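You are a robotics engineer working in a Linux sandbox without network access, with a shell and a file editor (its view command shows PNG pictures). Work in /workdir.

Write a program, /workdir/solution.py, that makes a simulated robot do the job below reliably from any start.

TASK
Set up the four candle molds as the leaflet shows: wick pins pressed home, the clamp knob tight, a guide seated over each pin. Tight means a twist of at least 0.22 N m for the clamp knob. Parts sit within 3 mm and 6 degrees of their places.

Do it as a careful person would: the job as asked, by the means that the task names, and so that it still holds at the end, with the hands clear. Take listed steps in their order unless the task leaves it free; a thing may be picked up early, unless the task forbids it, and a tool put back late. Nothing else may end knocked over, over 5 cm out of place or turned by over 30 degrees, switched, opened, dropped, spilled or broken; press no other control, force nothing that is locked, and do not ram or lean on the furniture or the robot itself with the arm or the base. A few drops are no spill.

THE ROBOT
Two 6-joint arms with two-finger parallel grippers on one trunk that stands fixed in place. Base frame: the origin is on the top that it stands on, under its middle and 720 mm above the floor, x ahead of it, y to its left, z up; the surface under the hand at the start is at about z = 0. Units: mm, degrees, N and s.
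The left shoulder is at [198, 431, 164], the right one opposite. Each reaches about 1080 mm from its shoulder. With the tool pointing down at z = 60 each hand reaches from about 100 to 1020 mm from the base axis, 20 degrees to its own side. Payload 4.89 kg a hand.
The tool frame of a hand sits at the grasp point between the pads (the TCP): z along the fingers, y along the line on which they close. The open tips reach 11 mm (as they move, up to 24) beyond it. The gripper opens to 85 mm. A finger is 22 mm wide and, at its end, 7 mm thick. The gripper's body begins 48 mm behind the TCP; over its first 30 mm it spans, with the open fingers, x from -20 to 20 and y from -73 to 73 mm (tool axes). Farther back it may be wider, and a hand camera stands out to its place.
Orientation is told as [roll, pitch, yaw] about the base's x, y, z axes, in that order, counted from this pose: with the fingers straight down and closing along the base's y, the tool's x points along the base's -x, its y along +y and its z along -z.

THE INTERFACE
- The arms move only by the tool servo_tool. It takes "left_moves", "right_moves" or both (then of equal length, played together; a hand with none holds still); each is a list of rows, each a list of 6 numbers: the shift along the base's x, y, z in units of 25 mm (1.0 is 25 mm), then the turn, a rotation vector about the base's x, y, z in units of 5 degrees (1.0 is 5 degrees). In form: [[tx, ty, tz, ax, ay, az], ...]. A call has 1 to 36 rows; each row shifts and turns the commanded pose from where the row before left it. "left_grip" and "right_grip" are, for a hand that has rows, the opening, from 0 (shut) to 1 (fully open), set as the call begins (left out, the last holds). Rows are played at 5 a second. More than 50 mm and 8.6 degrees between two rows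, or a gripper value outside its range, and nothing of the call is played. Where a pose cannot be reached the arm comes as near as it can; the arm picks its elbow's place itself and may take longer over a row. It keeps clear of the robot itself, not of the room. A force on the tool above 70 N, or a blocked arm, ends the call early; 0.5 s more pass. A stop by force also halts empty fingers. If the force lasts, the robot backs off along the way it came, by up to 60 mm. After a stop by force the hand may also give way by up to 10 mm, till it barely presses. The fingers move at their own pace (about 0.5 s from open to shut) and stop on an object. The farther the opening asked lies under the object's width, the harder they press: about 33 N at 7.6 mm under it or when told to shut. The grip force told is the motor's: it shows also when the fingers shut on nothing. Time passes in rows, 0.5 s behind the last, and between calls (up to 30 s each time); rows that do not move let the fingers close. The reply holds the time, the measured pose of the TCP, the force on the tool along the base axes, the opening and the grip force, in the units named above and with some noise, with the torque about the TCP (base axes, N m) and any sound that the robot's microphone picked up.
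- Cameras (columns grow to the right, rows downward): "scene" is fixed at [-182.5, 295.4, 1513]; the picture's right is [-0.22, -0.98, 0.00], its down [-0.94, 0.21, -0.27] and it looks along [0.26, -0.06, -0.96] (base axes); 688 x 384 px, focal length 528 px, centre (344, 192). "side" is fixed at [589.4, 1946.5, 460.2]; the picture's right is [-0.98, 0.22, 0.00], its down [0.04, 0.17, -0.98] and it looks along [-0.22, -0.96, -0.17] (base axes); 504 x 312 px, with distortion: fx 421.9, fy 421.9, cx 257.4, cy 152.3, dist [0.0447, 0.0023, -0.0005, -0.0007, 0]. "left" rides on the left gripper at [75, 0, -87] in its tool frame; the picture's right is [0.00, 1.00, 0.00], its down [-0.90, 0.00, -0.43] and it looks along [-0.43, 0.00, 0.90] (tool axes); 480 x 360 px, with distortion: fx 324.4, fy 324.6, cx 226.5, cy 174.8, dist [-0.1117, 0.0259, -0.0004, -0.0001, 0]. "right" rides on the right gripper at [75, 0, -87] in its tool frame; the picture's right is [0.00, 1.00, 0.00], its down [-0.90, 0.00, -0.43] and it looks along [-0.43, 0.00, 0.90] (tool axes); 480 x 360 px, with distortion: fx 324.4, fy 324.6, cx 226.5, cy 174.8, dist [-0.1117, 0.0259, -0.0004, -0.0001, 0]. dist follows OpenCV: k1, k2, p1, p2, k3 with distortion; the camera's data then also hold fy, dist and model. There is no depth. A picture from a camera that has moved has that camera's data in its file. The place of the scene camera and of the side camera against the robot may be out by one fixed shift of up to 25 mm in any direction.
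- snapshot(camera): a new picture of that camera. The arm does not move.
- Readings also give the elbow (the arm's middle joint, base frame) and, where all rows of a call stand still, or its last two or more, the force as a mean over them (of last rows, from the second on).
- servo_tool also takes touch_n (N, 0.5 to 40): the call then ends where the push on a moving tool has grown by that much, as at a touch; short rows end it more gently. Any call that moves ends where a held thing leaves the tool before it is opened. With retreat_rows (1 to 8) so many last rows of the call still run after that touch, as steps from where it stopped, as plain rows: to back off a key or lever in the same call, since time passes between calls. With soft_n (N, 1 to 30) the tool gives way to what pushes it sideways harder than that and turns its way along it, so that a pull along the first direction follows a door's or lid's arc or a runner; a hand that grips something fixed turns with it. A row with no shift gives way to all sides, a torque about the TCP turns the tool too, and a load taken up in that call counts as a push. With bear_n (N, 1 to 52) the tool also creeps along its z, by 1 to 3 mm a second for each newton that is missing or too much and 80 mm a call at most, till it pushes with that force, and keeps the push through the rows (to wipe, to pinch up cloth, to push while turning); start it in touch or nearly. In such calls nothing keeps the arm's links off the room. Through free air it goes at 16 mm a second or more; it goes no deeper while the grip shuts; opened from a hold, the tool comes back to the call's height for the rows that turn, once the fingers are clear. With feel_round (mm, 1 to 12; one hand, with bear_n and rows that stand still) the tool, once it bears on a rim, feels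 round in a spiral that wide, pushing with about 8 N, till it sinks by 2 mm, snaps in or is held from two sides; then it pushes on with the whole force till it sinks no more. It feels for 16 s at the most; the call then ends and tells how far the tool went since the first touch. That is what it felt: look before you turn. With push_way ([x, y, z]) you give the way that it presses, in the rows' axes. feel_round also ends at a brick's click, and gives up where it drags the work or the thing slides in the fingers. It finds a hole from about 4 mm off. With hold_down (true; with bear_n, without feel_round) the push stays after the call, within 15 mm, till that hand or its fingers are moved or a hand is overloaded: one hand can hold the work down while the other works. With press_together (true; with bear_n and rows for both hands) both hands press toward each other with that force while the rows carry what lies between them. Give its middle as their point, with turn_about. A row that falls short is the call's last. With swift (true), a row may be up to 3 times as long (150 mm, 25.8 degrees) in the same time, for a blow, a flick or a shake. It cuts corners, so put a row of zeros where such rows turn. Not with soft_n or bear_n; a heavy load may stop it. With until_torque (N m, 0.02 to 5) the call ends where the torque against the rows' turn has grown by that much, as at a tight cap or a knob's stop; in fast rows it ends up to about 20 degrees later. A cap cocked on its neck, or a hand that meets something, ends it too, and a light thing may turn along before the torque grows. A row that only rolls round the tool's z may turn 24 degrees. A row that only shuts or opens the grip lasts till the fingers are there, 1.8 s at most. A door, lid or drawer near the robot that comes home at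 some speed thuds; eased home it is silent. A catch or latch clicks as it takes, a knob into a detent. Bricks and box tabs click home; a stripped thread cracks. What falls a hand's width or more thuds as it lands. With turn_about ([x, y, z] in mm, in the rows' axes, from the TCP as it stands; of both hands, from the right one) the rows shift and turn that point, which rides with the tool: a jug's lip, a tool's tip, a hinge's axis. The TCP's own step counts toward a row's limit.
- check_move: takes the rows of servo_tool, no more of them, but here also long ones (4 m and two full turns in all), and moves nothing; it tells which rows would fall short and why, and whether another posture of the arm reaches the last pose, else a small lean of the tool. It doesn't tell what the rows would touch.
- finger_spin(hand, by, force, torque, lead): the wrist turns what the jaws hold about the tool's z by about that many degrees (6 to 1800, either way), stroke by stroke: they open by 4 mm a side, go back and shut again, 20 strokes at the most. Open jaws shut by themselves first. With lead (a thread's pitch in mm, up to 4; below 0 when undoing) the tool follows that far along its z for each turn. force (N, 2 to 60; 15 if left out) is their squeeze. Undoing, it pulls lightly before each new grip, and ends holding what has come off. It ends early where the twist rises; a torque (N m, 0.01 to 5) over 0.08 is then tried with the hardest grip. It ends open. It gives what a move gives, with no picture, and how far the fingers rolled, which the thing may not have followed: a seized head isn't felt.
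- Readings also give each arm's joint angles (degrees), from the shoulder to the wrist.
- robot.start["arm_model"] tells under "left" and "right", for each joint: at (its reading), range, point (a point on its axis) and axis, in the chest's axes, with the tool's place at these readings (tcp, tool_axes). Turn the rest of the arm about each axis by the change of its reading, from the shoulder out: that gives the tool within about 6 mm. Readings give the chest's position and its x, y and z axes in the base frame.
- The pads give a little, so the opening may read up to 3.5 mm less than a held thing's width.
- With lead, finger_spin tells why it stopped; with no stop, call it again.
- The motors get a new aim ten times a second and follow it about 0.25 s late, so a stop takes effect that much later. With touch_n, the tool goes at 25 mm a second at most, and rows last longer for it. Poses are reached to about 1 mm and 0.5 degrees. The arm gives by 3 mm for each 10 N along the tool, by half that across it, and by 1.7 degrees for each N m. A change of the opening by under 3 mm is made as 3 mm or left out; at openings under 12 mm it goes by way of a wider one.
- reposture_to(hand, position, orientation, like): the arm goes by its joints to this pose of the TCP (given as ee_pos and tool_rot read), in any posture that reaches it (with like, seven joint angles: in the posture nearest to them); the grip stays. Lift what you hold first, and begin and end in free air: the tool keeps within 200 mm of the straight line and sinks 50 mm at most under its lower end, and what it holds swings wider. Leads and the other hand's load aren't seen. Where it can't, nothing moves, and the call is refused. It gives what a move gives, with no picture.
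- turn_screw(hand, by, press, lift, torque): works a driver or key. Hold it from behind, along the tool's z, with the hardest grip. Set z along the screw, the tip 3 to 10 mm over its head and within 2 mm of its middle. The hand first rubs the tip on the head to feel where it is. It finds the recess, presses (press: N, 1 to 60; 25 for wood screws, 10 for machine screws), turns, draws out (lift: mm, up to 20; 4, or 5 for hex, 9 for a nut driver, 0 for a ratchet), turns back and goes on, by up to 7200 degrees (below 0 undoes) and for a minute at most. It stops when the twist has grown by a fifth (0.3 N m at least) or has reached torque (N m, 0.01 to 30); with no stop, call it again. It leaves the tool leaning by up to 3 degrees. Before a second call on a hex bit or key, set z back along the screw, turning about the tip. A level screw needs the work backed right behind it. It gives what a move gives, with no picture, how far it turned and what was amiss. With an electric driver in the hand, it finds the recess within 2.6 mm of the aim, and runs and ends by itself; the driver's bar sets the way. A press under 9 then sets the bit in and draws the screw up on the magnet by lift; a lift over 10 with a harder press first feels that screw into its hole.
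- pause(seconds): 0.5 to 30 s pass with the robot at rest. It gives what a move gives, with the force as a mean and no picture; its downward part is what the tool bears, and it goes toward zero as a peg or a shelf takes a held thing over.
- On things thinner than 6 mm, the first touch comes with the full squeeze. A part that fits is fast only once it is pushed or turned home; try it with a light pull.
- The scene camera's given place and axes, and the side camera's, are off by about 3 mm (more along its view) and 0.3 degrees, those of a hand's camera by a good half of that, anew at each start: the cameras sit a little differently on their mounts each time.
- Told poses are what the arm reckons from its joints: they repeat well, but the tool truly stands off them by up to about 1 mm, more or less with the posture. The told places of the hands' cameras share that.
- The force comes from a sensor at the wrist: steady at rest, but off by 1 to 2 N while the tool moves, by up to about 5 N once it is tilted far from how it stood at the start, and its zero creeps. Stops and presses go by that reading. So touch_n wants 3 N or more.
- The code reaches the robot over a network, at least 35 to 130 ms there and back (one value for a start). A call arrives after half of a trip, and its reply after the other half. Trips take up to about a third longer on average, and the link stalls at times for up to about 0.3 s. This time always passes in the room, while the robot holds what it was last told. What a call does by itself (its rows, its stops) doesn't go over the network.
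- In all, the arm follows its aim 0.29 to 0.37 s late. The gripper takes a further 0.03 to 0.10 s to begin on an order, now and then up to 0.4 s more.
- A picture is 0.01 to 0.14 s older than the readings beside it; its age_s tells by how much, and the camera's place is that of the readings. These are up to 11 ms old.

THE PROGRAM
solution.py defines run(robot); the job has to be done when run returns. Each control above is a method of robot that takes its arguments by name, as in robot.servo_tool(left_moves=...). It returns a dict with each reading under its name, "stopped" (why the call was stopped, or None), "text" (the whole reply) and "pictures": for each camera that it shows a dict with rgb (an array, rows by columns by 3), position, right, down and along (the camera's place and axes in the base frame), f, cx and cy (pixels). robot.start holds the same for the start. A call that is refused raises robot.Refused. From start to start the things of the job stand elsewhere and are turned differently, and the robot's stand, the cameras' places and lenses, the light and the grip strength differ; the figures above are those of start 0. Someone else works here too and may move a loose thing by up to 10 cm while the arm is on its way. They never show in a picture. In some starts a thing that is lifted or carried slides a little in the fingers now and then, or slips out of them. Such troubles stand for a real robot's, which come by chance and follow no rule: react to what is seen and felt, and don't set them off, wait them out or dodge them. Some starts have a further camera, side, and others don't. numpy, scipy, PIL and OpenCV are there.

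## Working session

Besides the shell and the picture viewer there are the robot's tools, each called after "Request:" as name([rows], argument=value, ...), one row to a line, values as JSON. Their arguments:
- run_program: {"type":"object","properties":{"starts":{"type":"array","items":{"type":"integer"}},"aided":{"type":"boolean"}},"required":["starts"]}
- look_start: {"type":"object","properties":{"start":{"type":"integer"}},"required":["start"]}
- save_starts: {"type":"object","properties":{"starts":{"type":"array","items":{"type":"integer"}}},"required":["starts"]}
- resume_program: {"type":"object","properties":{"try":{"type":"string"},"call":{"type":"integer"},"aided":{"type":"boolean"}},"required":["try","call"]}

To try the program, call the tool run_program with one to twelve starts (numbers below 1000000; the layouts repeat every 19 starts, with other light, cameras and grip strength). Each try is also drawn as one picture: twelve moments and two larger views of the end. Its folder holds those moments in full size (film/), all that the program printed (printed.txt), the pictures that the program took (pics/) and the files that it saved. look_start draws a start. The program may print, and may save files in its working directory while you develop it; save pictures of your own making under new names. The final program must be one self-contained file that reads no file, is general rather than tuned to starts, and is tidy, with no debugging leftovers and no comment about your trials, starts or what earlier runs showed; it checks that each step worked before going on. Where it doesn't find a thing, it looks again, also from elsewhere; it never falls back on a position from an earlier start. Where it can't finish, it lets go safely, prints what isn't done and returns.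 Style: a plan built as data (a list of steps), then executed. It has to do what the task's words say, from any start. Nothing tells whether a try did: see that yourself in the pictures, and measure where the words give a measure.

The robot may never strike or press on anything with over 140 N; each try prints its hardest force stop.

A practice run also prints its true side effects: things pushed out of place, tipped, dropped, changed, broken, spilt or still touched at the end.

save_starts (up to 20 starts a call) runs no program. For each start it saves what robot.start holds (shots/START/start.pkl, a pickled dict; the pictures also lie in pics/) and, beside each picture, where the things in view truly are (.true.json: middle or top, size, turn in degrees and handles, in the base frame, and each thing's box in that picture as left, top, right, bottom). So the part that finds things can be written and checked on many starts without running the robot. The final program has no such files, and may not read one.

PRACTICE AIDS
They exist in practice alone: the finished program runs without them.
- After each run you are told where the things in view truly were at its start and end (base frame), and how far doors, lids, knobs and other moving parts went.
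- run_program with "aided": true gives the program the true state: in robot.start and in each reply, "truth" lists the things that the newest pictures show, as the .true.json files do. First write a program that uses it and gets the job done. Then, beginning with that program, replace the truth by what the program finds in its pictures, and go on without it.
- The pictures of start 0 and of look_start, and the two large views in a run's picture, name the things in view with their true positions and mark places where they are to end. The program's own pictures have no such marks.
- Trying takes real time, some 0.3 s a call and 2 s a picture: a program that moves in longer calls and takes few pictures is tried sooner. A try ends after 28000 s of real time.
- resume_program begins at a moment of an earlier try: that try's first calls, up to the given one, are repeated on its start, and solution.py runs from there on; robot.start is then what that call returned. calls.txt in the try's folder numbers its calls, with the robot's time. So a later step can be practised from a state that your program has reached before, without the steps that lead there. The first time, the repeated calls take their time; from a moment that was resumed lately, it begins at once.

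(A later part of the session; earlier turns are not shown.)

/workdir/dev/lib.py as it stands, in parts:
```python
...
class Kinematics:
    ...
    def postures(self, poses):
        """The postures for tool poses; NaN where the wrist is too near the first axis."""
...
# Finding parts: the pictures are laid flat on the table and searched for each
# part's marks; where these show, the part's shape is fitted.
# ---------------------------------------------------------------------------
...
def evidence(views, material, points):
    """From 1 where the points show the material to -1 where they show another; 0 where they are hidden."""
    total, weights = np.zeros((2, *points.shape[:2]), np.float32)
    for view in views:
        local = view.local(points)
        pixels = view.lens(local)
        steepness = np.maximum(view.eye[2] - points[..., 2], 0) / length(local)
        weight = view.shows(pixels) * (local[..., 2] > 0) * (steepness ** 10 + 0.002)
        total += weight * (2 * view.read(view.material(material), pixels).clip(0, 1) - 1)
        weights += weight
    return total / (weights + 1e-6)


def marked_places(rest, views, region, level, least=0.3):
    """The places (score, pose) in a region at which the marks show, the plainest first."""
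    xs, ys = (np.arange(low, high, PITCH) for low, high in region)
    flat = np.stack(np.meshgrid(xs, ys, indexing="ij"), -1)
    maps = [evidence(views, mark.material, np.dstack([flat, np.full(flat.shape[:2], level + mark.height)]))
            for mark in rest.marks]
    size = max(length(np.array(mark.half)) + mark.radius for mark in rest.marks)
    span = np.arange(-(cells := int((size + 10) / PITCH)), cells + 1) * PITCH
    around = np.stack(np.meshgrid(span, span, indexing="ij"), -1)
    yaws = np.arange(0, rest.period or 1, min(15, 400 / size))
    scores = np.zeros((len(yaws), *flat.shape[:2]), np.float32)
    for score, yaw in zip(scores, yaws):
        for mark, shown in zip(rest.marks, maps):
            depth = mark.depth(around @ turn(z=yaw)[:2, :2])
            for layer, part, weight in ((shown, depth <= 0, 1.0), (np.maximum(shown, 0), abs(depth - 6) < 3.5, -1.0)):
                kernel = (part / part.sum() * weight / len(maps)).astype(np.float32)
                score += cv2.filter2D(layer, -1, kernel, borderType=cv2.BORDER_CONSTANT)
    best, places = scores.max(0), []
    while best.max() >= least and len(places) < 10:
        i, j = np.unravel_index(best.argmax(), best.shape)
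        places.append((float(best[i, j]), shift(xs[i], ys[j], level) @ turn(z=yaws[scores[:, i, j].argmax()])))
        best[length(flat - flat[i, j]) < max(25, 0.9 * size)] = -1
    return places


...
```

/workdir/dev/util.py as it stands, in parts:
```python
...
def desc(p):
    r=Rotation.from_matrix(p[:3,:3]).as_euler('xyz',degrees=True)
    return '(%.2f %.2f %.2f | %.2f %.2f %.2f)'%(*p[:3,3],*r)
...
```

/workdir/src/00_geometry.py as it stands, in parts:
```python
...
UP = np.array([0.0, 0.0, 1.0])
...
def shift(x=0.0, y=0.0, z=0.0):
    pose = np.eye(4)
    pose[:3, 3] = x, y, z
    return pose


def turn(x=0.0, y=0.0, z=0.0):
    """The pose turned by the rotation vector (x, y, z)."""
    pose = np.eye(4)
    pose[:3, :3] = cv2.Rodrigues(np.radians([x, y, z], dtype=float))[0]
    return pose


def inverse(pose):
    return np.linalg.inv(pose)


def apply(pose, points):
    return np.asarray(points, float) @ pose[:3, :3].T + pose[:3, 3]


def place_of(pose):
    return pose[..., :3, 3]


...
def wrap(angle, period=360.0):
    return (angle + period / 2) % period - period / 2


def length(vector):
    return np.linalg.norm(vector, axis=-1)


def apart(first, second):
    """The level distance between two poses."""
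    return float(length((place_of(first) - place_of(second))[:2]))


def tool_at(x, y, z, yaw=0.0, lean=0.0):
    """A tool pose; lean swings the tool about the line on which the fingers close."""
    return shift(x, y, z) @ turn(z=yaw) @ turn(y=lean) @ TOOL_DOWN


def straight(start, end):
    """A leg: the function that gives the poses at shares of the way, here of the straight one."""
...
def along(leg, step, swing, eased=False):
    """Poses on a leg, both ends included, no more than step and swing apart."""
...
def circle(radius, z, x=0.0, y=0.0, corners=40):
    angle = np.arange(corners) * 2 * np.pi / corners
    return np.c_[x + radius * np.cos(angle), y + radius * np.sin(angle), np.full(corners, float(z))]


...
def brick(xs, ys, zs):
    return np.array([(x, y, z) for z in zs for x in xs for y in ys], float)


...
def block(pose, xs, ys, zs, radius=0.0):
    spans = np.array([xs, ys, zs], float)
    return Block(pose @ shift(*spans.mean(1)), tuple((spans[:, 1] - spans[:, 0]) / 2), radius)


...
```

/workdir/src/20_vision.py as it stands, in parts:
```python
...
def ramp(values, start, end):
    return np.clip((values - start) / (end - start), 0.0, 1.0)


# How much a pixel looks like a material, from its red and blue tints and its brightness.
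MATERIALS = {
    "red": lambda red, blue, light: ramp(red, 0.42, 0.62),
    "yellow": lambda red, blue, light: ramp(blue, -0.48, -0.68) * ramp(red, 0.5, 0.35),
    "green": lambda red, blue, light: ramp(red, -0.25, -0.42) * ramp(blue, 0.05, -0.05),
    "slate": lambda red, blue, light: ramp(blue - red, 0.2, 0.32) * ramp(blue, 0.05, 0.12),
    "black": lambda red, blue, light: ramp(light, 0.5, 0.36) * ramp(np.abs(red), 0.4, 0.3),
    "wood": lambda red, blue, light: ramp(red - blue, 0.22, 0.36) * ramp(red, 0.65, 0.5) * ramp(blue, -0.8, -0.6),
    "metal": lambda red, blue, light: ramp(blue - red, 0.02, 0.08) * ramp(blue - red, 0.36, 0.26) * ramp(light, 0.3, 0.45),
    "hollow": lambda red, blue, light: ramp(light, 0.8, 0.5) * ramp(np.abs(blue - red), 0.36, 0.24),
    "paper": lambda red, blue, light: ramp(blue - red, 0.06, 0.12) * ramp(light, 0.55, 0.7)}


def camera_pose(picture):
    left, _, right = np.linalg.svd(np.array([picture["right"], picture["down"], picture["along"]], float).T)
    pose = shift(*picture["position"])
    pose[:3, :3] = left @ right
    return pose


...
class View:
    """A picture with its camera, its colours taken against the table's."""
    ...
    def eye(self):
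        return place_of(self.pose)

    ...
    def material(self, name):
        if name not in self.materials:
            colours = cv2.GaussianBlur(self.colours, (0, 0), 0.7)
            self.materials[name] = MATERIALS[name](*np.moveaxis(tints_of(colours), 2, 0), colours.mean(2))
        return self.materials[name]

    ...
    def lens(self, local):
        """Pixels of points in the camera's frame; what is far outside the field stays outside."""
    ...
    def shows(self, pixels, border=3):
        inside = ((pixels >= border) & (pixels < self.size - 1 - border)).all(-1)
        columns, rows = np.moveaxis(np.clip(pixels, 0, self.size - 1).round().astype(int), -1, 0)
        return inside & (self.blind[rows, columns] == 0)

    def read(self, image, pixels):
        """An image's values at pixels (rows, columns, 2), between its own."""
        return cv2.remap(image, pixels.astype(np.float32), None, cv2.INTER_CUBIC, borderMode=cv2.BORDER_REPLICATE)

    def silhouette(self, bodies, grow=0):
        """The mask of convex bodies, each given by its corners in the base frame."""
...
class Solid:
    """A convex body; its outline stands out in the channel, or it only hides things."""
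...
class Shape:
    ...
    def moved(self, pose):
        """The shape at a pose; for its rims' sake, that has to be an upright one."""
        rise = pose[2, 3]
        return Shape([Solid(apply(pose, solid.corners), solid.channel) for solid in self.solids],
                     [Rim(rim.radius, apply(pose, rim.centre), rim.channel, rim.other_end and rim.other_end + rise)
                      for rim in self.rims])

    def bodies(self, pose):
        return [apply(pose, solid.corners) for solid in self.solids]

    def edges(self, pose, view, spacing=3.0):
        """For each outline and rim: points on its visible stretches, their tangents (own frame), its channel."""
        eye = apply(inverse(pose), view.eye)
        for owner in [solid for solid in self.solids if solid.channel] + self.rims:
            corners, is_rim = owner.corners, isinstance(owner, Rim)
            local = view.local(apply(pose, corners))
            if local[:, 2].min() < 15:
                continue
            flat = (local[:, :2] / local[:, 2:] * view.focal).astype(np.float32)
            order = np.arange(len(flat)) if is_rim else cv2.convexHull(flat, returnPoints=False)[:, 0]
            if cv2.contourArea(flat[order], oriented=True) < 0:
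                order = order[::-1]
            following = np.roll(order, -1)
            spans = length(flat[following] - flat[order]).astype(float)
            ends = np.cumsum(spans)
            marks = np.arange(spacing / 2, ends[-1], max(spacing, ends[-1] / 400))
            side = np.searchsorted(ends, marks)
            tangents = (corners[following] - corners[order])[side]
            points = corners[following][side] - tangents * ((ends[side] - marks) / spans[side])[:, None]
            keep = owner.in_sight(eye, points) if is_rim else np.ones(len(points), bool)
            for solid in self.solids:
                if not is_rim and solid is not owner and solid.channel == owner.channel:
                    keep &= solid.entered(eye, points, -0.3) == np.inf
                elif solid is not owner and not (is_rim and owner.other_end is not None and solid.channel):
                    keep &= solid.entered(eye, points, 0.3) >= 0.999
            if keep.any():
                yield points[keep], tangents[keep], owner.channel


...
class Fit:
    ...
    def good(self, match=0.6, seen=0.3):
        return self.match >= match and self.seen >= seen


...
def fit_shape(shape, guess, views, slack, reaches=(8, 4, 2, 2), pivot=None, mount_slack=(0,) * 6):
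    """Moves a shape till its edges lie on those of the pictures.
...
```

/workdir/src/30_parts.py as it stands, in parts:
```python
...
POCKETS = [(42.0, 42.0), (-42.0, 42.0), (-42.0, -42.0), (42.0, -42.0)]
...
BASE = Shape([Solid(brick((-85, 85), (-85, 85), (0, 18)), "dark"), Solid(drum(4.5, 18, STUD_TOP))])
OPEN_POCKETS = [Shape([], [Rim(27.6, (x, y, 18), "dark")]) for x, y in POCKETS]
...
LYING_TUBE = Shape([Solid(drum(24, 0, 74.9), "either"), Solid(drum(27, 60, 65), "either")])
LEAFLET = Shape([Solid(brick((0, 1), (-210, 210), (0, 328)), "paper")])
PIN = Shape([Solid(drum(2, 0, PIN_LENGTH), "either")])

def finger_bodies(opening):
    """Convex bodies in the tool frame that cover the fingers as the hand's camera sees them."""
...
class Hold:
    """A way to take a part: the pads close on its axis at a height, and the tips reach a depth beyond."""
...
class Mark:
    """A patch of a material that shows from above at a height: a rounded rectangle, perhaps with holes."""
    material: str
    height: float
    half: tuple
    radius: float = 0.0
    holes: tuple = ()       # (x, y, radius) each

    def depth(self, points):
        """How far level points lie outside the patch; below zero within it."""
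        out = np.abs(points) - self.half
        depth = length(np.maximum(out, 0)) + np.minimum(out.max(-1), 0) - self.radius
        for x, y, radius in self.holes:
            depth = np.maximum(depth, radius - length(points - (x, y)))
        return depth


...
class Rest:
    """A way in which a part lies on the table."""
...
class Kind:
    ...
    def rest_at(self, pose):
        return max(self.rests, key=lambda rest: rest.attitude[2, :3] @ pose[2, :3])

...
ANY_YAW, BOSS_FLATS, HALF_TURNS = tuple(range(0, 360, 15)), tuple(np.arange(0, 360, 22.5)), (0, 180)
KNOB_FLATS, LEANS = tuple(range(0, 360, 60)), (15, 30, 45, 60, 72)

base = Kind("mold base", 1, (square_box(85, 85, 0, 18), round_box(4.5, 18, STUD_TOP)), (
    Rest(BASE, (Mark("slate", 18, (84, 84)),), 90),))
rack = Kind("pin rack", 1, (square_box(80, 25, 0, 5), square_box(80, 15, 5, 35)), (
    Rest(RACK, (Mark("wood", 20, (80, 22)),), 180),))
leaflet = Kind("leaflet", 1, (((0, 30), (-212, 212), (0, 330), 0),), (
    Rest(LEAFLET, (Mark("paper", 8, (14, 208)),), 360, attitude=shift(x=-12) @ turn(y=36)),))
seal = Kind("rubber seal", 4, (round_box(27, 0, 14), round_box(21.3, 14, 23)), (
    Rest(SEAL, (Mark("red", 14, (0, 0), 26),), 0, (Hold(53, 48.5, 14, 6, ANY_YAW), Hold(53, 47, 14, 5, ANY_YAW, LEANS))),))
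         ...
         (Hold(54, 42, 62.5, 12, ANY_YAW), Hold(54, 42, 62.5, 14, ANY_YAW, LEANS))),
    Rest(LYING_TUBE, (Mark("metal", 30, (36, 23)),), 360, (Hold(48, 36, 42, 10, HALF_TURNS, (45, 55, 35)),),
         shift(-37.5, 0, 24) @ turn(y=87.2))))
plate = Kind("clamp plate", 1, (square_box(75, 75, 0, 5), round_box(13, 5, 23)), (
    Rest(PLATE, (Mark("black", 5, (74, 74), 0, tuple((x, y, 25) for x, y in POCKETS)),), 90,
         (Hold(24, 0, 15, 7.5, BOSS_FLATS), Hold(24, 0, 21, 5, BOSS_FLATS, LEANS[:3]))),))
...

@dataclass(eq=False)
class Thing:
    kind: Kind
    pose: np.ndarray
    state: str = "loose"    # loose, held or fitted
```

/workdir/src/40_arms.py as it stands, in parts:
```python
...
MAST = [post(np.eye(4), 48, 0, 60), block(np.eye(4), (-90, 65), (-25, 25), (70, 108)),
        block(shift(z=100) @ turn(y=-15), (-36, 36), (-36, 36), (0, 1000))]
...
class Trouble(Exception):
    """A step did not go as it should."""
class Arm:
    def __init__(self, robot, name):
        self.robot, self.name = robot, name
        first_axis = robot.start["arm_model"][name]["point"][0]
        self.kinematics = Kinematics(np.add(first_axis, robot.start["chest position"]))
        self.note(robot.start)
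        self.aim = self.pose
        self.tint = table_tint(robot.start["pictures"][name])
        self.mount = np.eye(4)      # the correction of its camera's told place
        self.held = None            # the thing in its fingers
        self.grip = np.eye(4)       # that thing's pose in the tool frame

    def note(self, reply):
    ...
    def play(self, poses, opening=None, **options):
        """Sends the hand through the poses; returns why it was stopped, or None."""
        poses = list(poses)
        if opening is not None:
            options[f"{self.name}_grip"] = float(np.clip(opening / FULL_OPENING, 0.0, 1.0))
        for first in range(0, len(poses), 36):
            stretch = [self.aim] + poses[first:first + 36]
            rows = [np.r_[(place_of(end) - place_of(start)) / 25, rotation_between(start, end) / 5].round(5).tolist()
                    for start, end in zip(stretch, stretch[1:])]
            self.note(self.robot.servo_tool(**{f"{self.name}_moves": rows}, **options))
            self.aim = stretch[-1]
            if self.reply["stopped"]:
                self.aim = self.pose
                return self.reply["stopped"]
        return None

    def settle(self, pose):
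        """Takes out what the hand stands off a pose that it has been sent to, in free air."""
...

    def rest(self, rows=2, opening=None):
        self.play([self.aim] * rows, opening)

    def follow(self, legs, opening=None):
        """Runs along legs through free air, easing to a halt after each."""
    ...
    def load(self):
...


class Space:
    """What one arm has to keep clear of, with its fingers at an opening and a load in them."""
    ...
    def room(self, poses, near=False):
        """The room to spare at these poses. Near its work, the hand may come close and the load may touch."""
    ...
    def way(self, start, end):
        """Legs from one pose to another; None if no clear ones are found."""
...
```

View /workdir/dev/a.png

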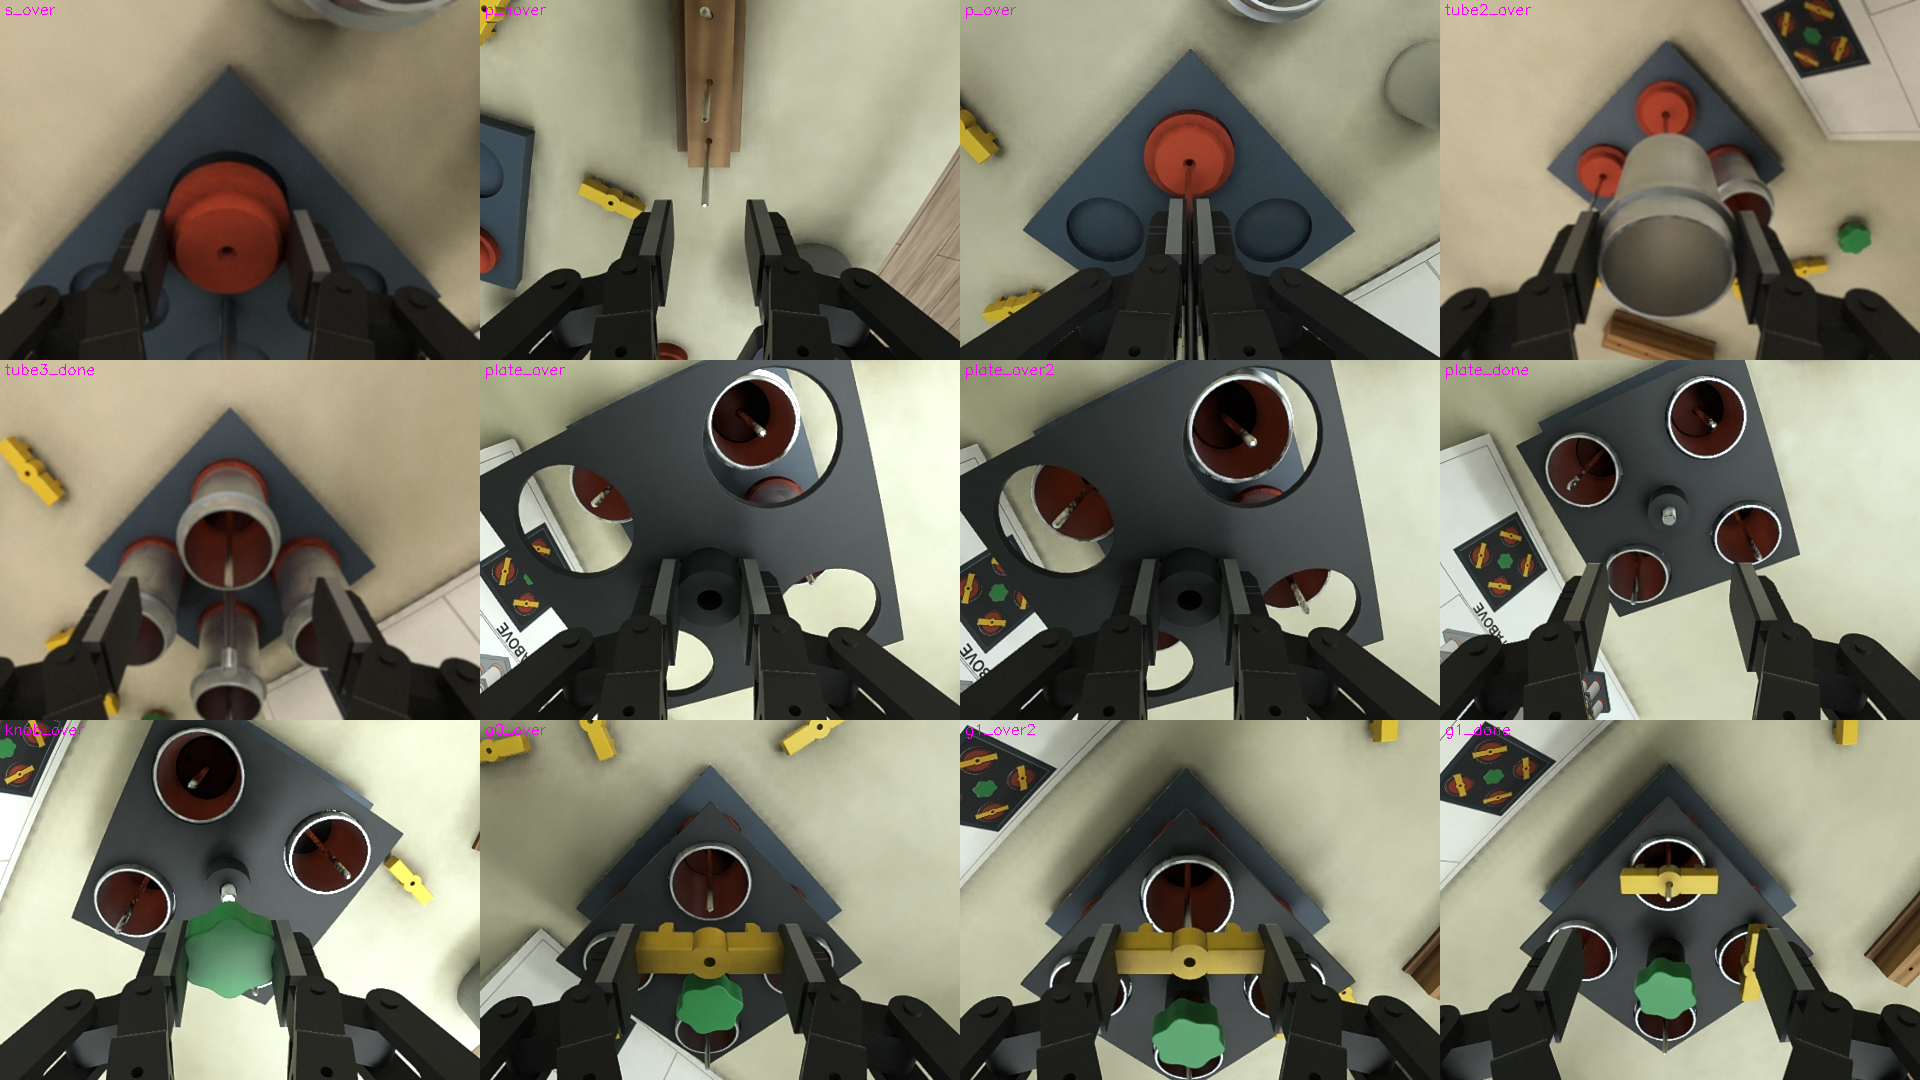

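```bash
cd /workdir; grep -E "pressed|grip|in hand|fit" runs/014_start8/printed.txt | cut -c1-130 | tail -42; cut -c1-420 runs/017_start8/printed.txt | head -12; grep -E "felt|\|" runs/019_start8/printed.txt | cut -c1-500 | grep -i -E "feel|felt|sank" | head -3
```

```text
  fit (178.33 281.73 0.00 | 0.00 0.00 0.00) 0.99 1.0
  fit (178.37 282.01 0.00 | 0.00 0.00 0.00) 1.0 1.0
  grip (0.30 -0.21 28.90 | 179.90 0.03 -74.80) 51.3 7.9
  in hand (0.42 0.16 28.90 | 179.90 0.03 -74.80) 1.0 0.67 [-0.08 -0.44 -0.65]
  pressed to [402.9 -42.9  12.3] [-0.1 -0.4  0.1] stopped in row 14 (right hand)
  fit (201.76 433.86 0.00 | 0.00 0.00 0.00) 1.0 1.0
  fit (201.76 433.79 0.00 | 0.00 0.00 0.00) 1.0 1.0
  grip (-7.57 0.41 28.08 | 164.18 25.82 146.60) 49.1 5.0
  in hand (-7.72 -0.20 27.99 | 164.18 25.82 146.60) 0.76 0.67 [ 1.22 -1.31  0.2 ]
  pressed to [ 3.998e+02  3.600e+02 -1.000e-01] [0.7 0.3 1. ] stopped in row 11 (left hand):
  fit (400.30 360.75 0.00 | 0.00 0.00 -30.00) 0.96 1.0
  fit (400.70 360.70 0.00 | 0.00 0.00 -30.00) 0.98 1.0
  grip (-0.22 0.60 28.70 | 179.90 -0.20 179.90) 51.3 9.7
  in hand (0.41 -0.32 28.70 | 179.90 -0.20 179.90) 0.97 0.68 [ 0.42 -0.79 -0.52]
  pressed to [405.1  39.6  14.5] [-1.   0.9  2.2] stopped in row 12 (left hand):
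  grip (-0.18 0.09 69.20 | -179.90 -0.17 -30.03) 3.2 26.1
  pressed to [320.5 -40.2  14.1] [-0.7 -0.4  3.2] stopped in row 28 (right hand)
  grip (-0.61 -0.05 69.30 | -179.81 -0.12 -30.23) 3.2 26.2
  pressed to [404.5 -42.9  14.1] [ 0.6 -0.3  2. ] stopped in row 28 (right hand)
  grip (0.41 0.31 68.40 | 179.79 0.07 45.07) 3.5 26.6
  pressed to [406.7  41.5  15.1] [ 0.1 -0.1  2.8] stopped in row 28 (right hand)
  fit (274.91 139.35 0.00 | 0.00 0.00 0.00) 0.81 1.0
  fit (275.05 139.08 0.00 | 0.00 0.00 0.00) 0.8 1.0
  grip (-0.69 0.20 71.00 | -179.99 0.22 120.10) 53.7 30.9
  in hand (-0.46 0.32 71.00 | -179.99 0.22 120.10) 0.63 0.72 [ 0.1 -0.4  0.1]
  fit (398.67 178.59 0.00 | 0.00 0.00 0.00) 0.83 1.0
  fit (398.33 178.89 0.00 | 0.00 0.00 0.00) 0.8 1.0
  grip (-0.44 -0.11 70.60 | -179.83 0.15 -105.00) 52.4 29.1
  in hand (-0.33 -1.27 70.60 | -179.83 0.15 -105.00) 0.79 0.69 [ 0.35 -0.41 -0.2 ]
  pressed to [404.3 -44.3  20.1] [-0.5  0.1 14.1] 
  fit (314.52 273.32 0.00 | 0.00 0.00 0.00) 0.84 1.0
  fit (314.47 273.29 0.00 | 0.00 0.00 0.00) 0.77 1.0
  grip (0.35 0.12 71.10 | 179.58 -0.00 -45.10) 53.2 30.6
  in hand (0.53 -0.33 71.10 | 179.58 -0.00 -45.10) 0.73 0.7 [ 0.   -0.14 -0.26]
  pressed to [405.9  40.3  20.1] [-0.8  1.5 14.2] 
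  fit (363.09 441.01 0.00 | 0.00 0.00 0.00) 0.82 1.0
  fit (362.93 440.97 0.00 | 0.00 0.00 0.00) 0.79 1.0
  grip (-0.25 0.31 70.50 | -179.95 0.19 105.10) 53.7 30.3
  in hand (-0.18 0.90 70.50 | -179.95 0.19 105.10) 0.63 0.71 [ 0.18 -0.37 -0.28]
  pressed to [321.6  41.5  19.7] [-0.2  0.5 14.5] 
unloaded right (361.80 0.20 153.80 | 0.10 -0.10 118.60)  w 34.3 F [ 1.1 -0.4  3.3] M [0.   0.16 0.  ] t 714.3 
spun 110 right (361.80 0.00 149.80 | 0.00 0.10 -61.70)  w 51.3 F [ 1.08 -0.4   0.03] M [ 0.06  0.12 -0.01] t 778.9 
   | fingers rolled: 1080.0 | strokes: 7
['stopped', 'text', 'clock', 'chest position', 'chest axes', 'fingers rolled', 'strokes', 'pictures']
(361.75 -0.12 116.78 | 0.00 0.00 178.74) 0.8282828282828283
spun 113 right (361.80 -0.30 146.30 | 0.00 0.10 -111.60)  w 51.3 F [ 0.74 -0.68  0.07] M [ 0.12  0.12 -0.02] t 841.5 
   | fingers rolled: 950.0 | strokes: 6
['stopped', 'text', 'clock', 'chest position', 'chest axes', 'fingers rolled', 'strokes', 'pictures']
(362.00 0.15 113.81 | 0.00 0.00 -170.93) 0.8181818181818182
spun 49 right (361.90 0.10 146.00 | -0.20 0.00 -32.00)  w 51.3 F [ 0.98 -0.84 -0.33] M [ 0.14  0.14 -0.01] t 866.7 the twist at the wrist rose to the torqu
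   | fingers rolled: 129.0 | strokes: 3 | stopped: the twist at the wrist rose to the torque asked for
['stopped', 'text', 'clock', 'chest position', 'chest axes', 'fingers rolled', 'strokes', 'pictures']
felt right (402.00 -43.90 119.50 | -0.60 0.20 134.60)  w 55.9 F [-0.22 -0.08  7.56] M [0.06 0.14 0.  ] t 973.5 stopped in row 10 (right hand): it sank 
   | the right tool went since the first touch: [-2.1, 0.1, 0.2] | stopped in row 10 (right hand): it sank and bears again, or is held from two sides; the commanded pose is now the measured one
```

```bash
cd /workdir; python3 - <<'E'
p='src/20_vision.py'; s=open(p).read()
i=s.index('MATERIALS = {'); j=s.index('\n\n\ndef camera_pose')
s=s[:i]+'''MATERIALS = {
    "table": lambda red, blue, light: ramp(np.hypot(red, blue), 0.16, 0.1) * ramp(light, 0.3, 0.45),
    "red": lambda red, blue, light: ramp(red, 0.42, 0.62),
    "yellow": lambda red, blue, light: ramp(blue + 1.5 * red, -0.14, -0.28) * ramp(red, -0.2, -0.1),
    "green": lambda red, blue, light: ramp(red, -0.22, -0.38) * ramp(blue, 0.05, -0.05),
    "slate": lambda red, blue, light: ramp(blue - red, 0.2, 0.32) * ramp(blue, 0.05, 0.12),
    "black": lambda red, blue, light: ramp(light, 0.52, 0.38) * ramp(abs(red), 0.4, 0.3),
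    "wood": lambda red, blue, light: ramp(red - blue, 0.22, 0.36) * ramp(abs(blue + 1.5 * red - 0.2), 0.45, 0.3),
    "metal": lambda red, blue, light: (ramp(blue - red - 0.1 * ramp(light, 1.0, 1.3), 0.01, 0.07)
                                       * ramp(blue - red, 0.34, 0.24) * ramp(light, 0.3, 0.45)),
    "hollow": lambda red, blue, light: ramp(light, 0.8, 0.5) * ramp(abs(blue - red), 0.36, 0.24),
    "paper": lambda red, blue, light: ramp(blue - red, 0.06, 0.12) * ramp(light, 0.55, 0.7)}'''+s[j:]
s=s.replace('''    def edges(self, pose, view, spacing=3.0):''','''    def mask(self, pose, view, grow=3):
        """What it hides of a picture."""
        mask = view.silhouette(self.bodies(pose), grow)
        bores = [rim for rim in self.rims if rim.other_end is not None]
        for ends in zip(bores[::2], bores[1::2]):
            through = np.minimum(*(view.silhouette([apply(pose, rim.corners)]) for rim in ends))
            mask &= 1 - cv2.erode(through, np.ones((2 * grow + 1,) * 2, np.uint8))
        return mask

    def edges(self, pose, view, spacing=3.0):''')
open(p,'w').write(s)

p='src/00_geometry.py'; s=open(p).read()
s=s.replace('''def tool_at(''','''def aligned(pose, like, period):
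    """The pose turned about its z by the multiple of a period, or by any angle if that is 0, that is most like another."""
    off = inverse(pose) @ like
    angle = np.degrees(np.arctan2(off[1, 0] - off[0, 1], off[0, 0] + off[1, 1]))
    return pose @ turn(z=angle - wrap(angle, period) if period else angle)


def tool_at(''')
s=s.replace('''    half: tuple
    radius: float = 0.0

''','''    half: tuple
    radius: float = 0.0

    @property
    def corners(self):
        return apply(self.pose, brick((-1, 1), (-1, 1), (-1, 1)) * np.add(self.half, (self.radius, self.radius, 0)))

''')
open(p,'w').write(s)

p='src/30_parts.py'; s=open(p).read()
i=s.index('@dataclass(eq=False)\nclass Thing')
s=s[:i]+'''@dataclass(eq=False)
class Thing:
    kind: Kind
    state: str = "lost"         # lost, loose, held or fitted
    carrier: "Thing" = None     # the thing that it sits in and moves with
    relative: np.ndarray = None
    site: int = None            # the pocket that it is fitted in or over

    @property
    def pose(self):
        """Where it is or, if it is lost, where it was last; None if it was never seen."""
        return self.relative if self.carrier is None else self.carrier.pose @ self.relative

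    @property
    def rest(self):
        return self.kind.rest_at(self.pose)

    def put(self, state, pose, carrier=None, site=None):
        self.state, self.carrier, self.site = state, carrier, site
        self.relative = pose if carrier is None else inverse(carrier.pose) @ pose
'''
s=s.replace('''    def depth(self, points):
        """How far level points lie outside the patch; below zero within it."""
        out = np.abs(points) - self.half
        depth = length(np.maximum(out, 0)) + np.minimum(out.max(-1), 0) - self.radius
        for x, y, radius in self.holes:
            depth = np.maximum(depth, radius - length(points - (x, y)))
        return depth
''','''    def zones(self, points):
        """Which of these level points lie on the patch, and which in a band around it."""
        out = np.abs(points) - self.half
        depth = length(np.maximum(out, 0)) + np.minimum(out.max(-1), 0) - self.radius
        inside = depth <= 0
        for x, y, radius in self.holes:
            inside &= length(points - (x, y)) > radius
        return inside, abs(depth - 6) < 3.5
''')
s=s.replace('''Rest(BASE, (Mark("slate", 18, (84, 84)),), 90)''','''Rest(BASE, (Mark("slate", 18, (84, 84), 0, POCKET_HOLES),), 90)''')
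s=s.replace('''0, tuple((x, y, 25) for x, y in POCKETS)),), 90,''','''0, POCKET_HOLES),), 90,''')
s=s.replace('''KNOB_FLATS, LEANS =''','''POCKET_HOLES = tuple((x, y, 27) for x, y in POCKETS)
KNOB_FLATS, LEANS =''')
i=s.index('leaflet = Kind('); j=s.index('seal = Kind(')
s=s[:i]+s[j:]
s=s.replace('''LEAFLET = Shape([Solid(brick((0, 1), (-210, 210), (0, 328)), "paper")])\n''','')
s=s.replace('''(Hold(48, 36, 42, 10, HALF_TURNS, (45, 55, 35)),),''','''(Hold(48, 36, 35, 10, HALF_TURNS, SLANTS),),''')
s=s.replace('''KNOB_FLATS, LEANS = tuple(range(0, 360, 60)), (15, 30, 45, 60, 72)''','''KNOB_FLATS, LEANS, SLANTS = tuple(range(0, 360, 60)), (15, 30, 45, 60, 72), (45, -45, 55, -55, 35, -35)''')
open(p,'w').write(s)

p='src/40_arms.py'; s=open(p).read()
s=s.replace('''        self.held = None            # the thing in its fingers
''','''        self.held = None            # the thing in its fingers
        self.hold = None            # the way in which it has taken that thing
''')
s=s.replace('''            self.aim = stretch[-1]
            if self.reply["stopped"]:
                self.aim = self.pose
                return self.reply["stopped"]
        return None
''','''            self.aim = self.pose if self.reply["stopped"] else stretch[-1]
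            if self.reply["stopped"]: log("   stop", self.name, self.reply["stopped"][:150], self.opening)  #dev
            self.check_load()
            if self.reply["stopped"]:
                return self.reply["stopped"]
        return None

    def check_load(self):
        """Fingers that have closed to the opening asked for are empty."""
        if self.held and self.opening < self.hold.squeeze + 1.0:
            thing, self.held = self.held, None
            thing.put("lost", self.pose @ self.grip)
            raise Trouble(f"the {thing.kind.name} has left the {self.name} hand")

    def feel_to(self, pose, force, step=5.0):
        """Goes straight toward a pose until the hand meets a force; returns whether it did."""
        return bool(self.play(along(straight(self.aim, pose), step, 4)[1:], touch_n=force))
''')
s=s.replace('''def rest(self, rows=2, opening=None):
        self.play([self.aim] * rows, opening)''','''def stay(self, rows=2, opening=None, **options):
        return self.play([self.aim] * rows, opening, **options)''')
open(p,'w').write(s)
E
cat > src/50_finding.py <<'E'
# ---------------------------------------------------------------------------
# Finding parts: the pictures are laid flat on the table and searched for each
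# part's marks; where these show, the part's shape is fitted.
# ---------------------------------------------------------------------------

TABLE = (-90.0, 630.0), (-820.0, 820.0)     # the spans in x and y that are searched
PITCH = 2.5
LEAFLET_HALF, LEAFLET_LENGTH, LEAFLET_LEAN = 210.0, 328.0, 36.0
LEAFLET = Shape([Solid(brick((0, 1), (-LEAFLET_HALF, LEAFLET_HALF), (0, LEAFLET_LENGTH)), "paper")])


def evidence(views, material, points):
    """From 1 where the points show the material to -1 where they show another; 0 where they are hidden."""
    total, weights = np.zeros((2, *points.shape[:2]), np.float32)
    for view in views:
        local = view.local(points)
        pixels = view.lens(local)
        steepness = np.maximum(view.eye[2] - points[..., 2], 0) / length(local)
        weight = view.shows(pixels) * (local[..., 2] > 0) * (steepness ** 10 + 0.002)
        total += weight * (2 * view.read(view.material(material), pixels).clip(0, 1) - 1)
        weights += weight
    return total / (weights + 1e-6)


def plane(pose, xs, ys):
    """A grid of points in a pose's own x and y."""
    return apply(pose, np.stack(np.meshgrid(xs, ys, [0.0], indexing="ij"), -1)[:, :, 0])


def marked_places(rest, views, region, level):
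    """The places (score, pose) in a region at which the marks show, the plainest first."""
    xs, ys = (np.arange(low, high, PITCH) for low, high in region)
    maps = [evidence(views, mark.material, plane(shift(z=level + mark.height), xs, ys)) for mark in rest.marks]
    size = max(length(np.array(mark.half)) + mark.radius for mark in rest.marks)
    span = np.arange(-int(size / PITCH) - 4, int(size / PITCH) + 5) * PITCH
    yaws = np.arange(0, rest.period or 1, min(15, 400 / size))
    scores = np.zeros((len(yaws), len(xs), len(ys)), np.float32)
    for score, yaw in zip(scores, yaws):
        for mark, shown in zip(rest.marks, maps):
            inside, band = mark.zones(plane(turn(z=-yaw), span, span)[..., :2])
            for layer, kernel in ((shown, inside / inside.sum()), (np.maximum(shown, 0), band / -band.sum())):
                score += cv2.filter2D(layer, -1, kernel, borderType=cv2.BORDER_CONSTANT) / len(maps)
    best, places = scores.max(0), []
    while best.max() >= 0.3 and len(places) < 25:
        i, j = np.unravel_index(best.argmax(), best.shape)
        place = shift(xs[i], ys[j], level) @ turn(z=yaws[scores[:, i, j].argmax()])
        if evidence(views, "table", apply(shift(xs[i], ys[j]), circle(size + 12, 0))[None]).clip(0, 1).mean() > 0.25:
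            places.append((float(best[i, j]), place))
        best[np.hypot(*np.meshgrid(xs - xs[i], ys - ys[j], indexing="ij")) < max(25, 0.9 * size)] = -1
    return places


def share_in_view(shape, pose, view):
    corners = np.vstack(shape.bodies(pose))
    return (view.shows(view.pixels(corners)) & (view.local(corners)[:, 2] > 0)).mean()


def refit(shape, rest, pose, views, slack):
    """Fits a part that rests on something level to the picture that shows it best."""
    view = max(views, key=lambda view: share_in_view(shape, pose, view) ** 4 / length(view.eye - place_of(pose)))
    reach = max(3.0, slack * view.focal[0] / length(view.eye - place_of(pose)))
    return fit_shape(shape, pose, [view], (slack, slack, 0, 0, 0, slack if rest.period else 0),
                     (reach, max(3.0, reach / 2), 3, 2, 2), pivot=shift(*place_of(pose @ inverse(rest.attitude))))


def sightings(kind, views, region, level=0.0):
    """The poses at which parts of a kind lie in a region, the surest first."""
    found = []
    for rest in kind.rests:
        for score, place in marked_places(rest, views, region, level) if rest.marks else ():
            fit = refit(rest.shape, rest, place @ rest.attitude, views, 5.0)
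            log("   sighting", kind.name, kind.rests.index(rest), round(score, 2), desc(place), round(fit.match, 2), round(fit.seen, 2), level=2)  #dev
            if fit.good(0.4, 0.5) and score + fit.match > 1.05:
                found.append((score + fit.match, fit.pose, place))
    poses, places = [], []
    for _, pose, place in sorted(found, key=lambda entry: -entry[0]):
        if all(apart(place, other) > 30 for other in places):
            poses.append(pose)
            places.append(place)
    return poses


def leaflet_pose(views):
    """Where the leaflet's lower edge stands, facing the robot at the back of the table; None if it isn't seen."""
    ys, best, pose = np.arange(-700.0, 700.0, 5.0), 0.3, None
    width = int(2 * LEAFLET_HALF / 5)
    window = np.r_[np.full(6, -0.5), np.ones(width), np.full(6, -0.5)] / width
    for x in range(470, 660, 8):
        foot = shift(x) @ turn(y=LEAFLET_LEAN)
        sheet = evidence(views, "paper", plane(foot @ turn(y=-90), np.arange(3.0, 40.0, 4.0), ys)).mean(0)
        before = evidence(views, "paper", plane(shift(x), np.arange(-20.0, 0.0, 4.0), ys)).clip(0, 1).mean(0)
        scores = np.convolve(sheet - before, window, "same")
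        if scores.max() > best:
            best, pose = scores.max(), shift(y=ys[scores.argmax()]) @ foot
    if pose is None:
        return None
    fit = fit_shape(LEAFLET, pose, views, (8, 8, 0, 0, 0, 2), (8, 4, 3))
    corners = [apply(fit.pose, (0, side * LEAFLET_HALF, 10)) for side in (-1, 1)]
    log("   leaflet", desc(fit.pose), best, fit.match, level=2)  #dev
    return fit.pose if any(view.shows(view.pixels(np.array(corners)), 15).any() for view in views) else None
E
cat > src/60_bench.py <<'E'
# ---------------------------------------------------------------------------
# The bench: what is known of it, and the two arms' travel over it.
# ---------------------------------------------------------------------------

# Postures (heading, reach, height) in which an arm waits while the other works.
PARKING = [(-110, 400, 460), (-70, 380, 460), (-150, 400, 460), (-40, 400, 460), (-20, 380, 480), (-5, 380, 480),
           (-10, 600, 480), (-10, 330, 600), (15, 600, 500)]
# The back of the table, where other things stand, and the wall behind it.
BACK = [block(np.eye(4), (640, 900), (-2000, 2000), (0, 135)), block(np.eye(4), (790, 900), (-2000, 2000), (0, 1500))]
BALL = np.r_[circle(0.7, -0.7, corners=8), circle(1, 0, corners=8), circle(0.7, 0.7, corners=8), [UP, -UP]]


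class NoWay(Trouble):
    """An arm can't get to a pose."""


class Bench:
    def __init__(self, robot):
        self.robot = robot
        self.arms = [Arm(robot, "left"), Arm(robot, "right")]
        self.things = [Thing(kind) for kind in KINDS for _ in range(kind.count)]
        self.base, self.rack = self.of(base)[0], self.of(rack)[0]
        self.leaflet = None
        self.views = []         # the pictures of the last search
        self.tight = self.reviewed = False
        body = self.arms[1].body(self.arms[1].pose)[0]
        self.side = min(-590.0, (body[:, 1] - body[:, 3]).min() - 20)   # the room is known to be free as far as this y

    def other(self, arm):
        return self.arms[arm is self.arms[0]]

    def of(self, kind, *states):
        return [thing for thing in self.things if thing.kind is kind and (thing.state in states or not states)]

    def lost(self):
        return [thing for thing in self.things if thing.state == "lost"]

    def standing(self):
        return [thing for thing in self.things if thing.state in ("loose", "fitted")]

    def fitted(self, kind, site):
        return next((thing for thing in self.of(kind, "fitted") if thing.site == site), None)

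    def without(self, thing):
        """The bench as it would be with one thing gone."""
        bench = copy.copy(self)
        bench.things = [other for other in self.things if other is not thing]
        return bench

    def shape_of(self, thing):
        """A thing's shape together with all that sits in it."""
        shape = thing.rest.shape
        for other in self.standing():
            if other.carrier is thing:
                shape += other.rest.shape.hiding().moved(other.relative) if other.kind is pin \
                    else other.rest.shape.moved(other.relative)
        if thing is self.base:
            shape = sum((rim for site, rim in enumerate(OPEN_POCKETS) if not self.fitted(seal, site)), shape)
        return shape

    def blocks(self, ignore=()):
        things = self.standing()
        side = min([self.side] + [thing.pose[1, 3] - 130 for thing in things])
        half = 2000 if self.leaflet is None else LEAFLET_HALF + 2
        foot = shift(540) @ turn(y=LEAFLET_LEAN) if self.leaflet is None else self.leaflet
        return (BACK + [block(np.eye(4), (-900, 900), (-2000, side), (0, 1500)),
                        block(foot, (0, 30), (-half, half), (0, LEAFLET_LENGTH))]
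                + [item for thing in things if thing not in ignore for item in thing.kind.blocks(thing.pose)])

    def space(self, arm, opening=None, other_at=None):
        other = self.other(arm)
        return Space(arm, self.blocks(), other.body(other.pose if other_at is None else other_at),
                     arm.opening if opening is None else opening, arm.load())

    def parkings(self, arm):
        """The poses in which this arm can wait clear of the room."""
        space = Space(arm, self.blocks(), None, arm.opening, arm.load())
        poses = arm.kinematics.poses(np.array([(*posture, 0, 0, posture[0] / 3) for posture in PARKING], float))
        return (pose for pose in poses if space.room(pose) >= 0)

    def yields(self, arm, poses, opening, load=None):
        """Whether the other arm can wait somewhere while this one takes these poses."""
        other = self.other(arm)
        return any(Space(arm, [], other.body(parked), opening, load).room(poses, near=True) >= 0
                   for parked in itertools.chain([other.pose], self.parkings(other)))

    def go(self, arm, pose, opening=None, then=()):
        """Brings the hand to a pose; the other arm first makes way for that and for the poses to follow."""
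        other = self.other(arm)
        if Space(arm, self.blocks(), None, opening or arm.opening, arm.load()).room(pose, near=True) < 0:
            raise NoWay(f"the {arm.name} hand has no room where it is to go")
        for attempt in range(2):
            for parked in itertools.chain([other.pose], self.parkings(other)):
                space = self.space(arm, opening, parked)
                if Space(arm, [], space.other, space.opening, space.load).room([pose, *then], near=True) < 0:
                    continue
                legs = space.way(arm.aim, pose)
                aside = [] if parked is other.pose else legs and self.space(other).way(other.aim, parked)
                if legs and aside is not None:
                    if aside:
                        other.follow(aside)
                    arm.follow(legs, opening)
                    arm.settle(pose)
                    return
            if attempt == 0:
                self.park(arm)
        raise NoWay(f"the {arm.name} arm finds no clear way")

    def park(self, arm):
        space = self.space(arm)
        legs = next(filter(None, (space.way(arm.aim, pose) for pose in self.parkings(arm))), None)
        if legs:
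            arm.follow(legs)

    def look(self, arm):
        """A picture from the hand's camera, without the robot."""
        picture = self.robot.snapshot(camera=arm.name)["pictures"][arm.name]
        view, other = View(picture, arm.tint, arm.mount), self.other(arm)
        links = arm.kinematics.links(arm.kinematics.postures(arm.pose), checked=False)
        spheres = np.r_[links["column"][0], links["upper arm"][0], other.body(other.pose)[0]]
        spheres = spheres[(spheres[:, 2] > 130) & (spheres[:, 3] > 14) & (view.local(spheres[:, :3])[:, 2] > 0)]
        view.blind = (view.silhouette([apply(arm.pose, body) for body in finger_bodies(arm.opening)], 4)
                      | view.silhouette([sphere[:3] + sphere[3] * BALL for sphere in spheres])
                      | view.silhouette([item.corners for item in MAST[1:]]))
        view.arm = arm
        keep(self, arm, view, picture)  #dev
        return view
E
python3 - <<'E'
p='/workdir/src/20_vision.py'; s=open(p).read()
s=s.replace('''    def bodies(self, pose):''','''    def hiding(self):
        """The shape without edges of its own."""
        return Shape([Solid(solid.corners) for solid in self.solids])

    def bodies(self, pose):''')
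open(p,'w').write(s)
p='/workdir/src/30_parts.py'; s=open(p).read()
s=s.replace('''

@dataclass(eq=False)
class Thing''','''KINDS = (base, rack, plate, seal, tube, knob, guide, pin)


@dataclass(eq=False)
class Thing''')
open(p,'w').write(s)
E
sed -n '/^guide = /,/^class Thing/p' src/30_parts.py
```

```text
guide = Kind("pin guide", 4, (square_box(28, 8, 0, 19),), (
    Rest(GUIDE, (Mark("yellow", 14, (27, 6.5)),), 180,
         (Hold(56, 46, 13, 7, (90, 270)), Hold(56, 46, 16, 6, (90, 270), LEANS), Hold(16, 5, 13, 7, HALF_TURNS))),))
KINDS = (base, rack, plate, seal, tube, knob, guide, pin)


@dataclass(eq=False)
class Thing:
```

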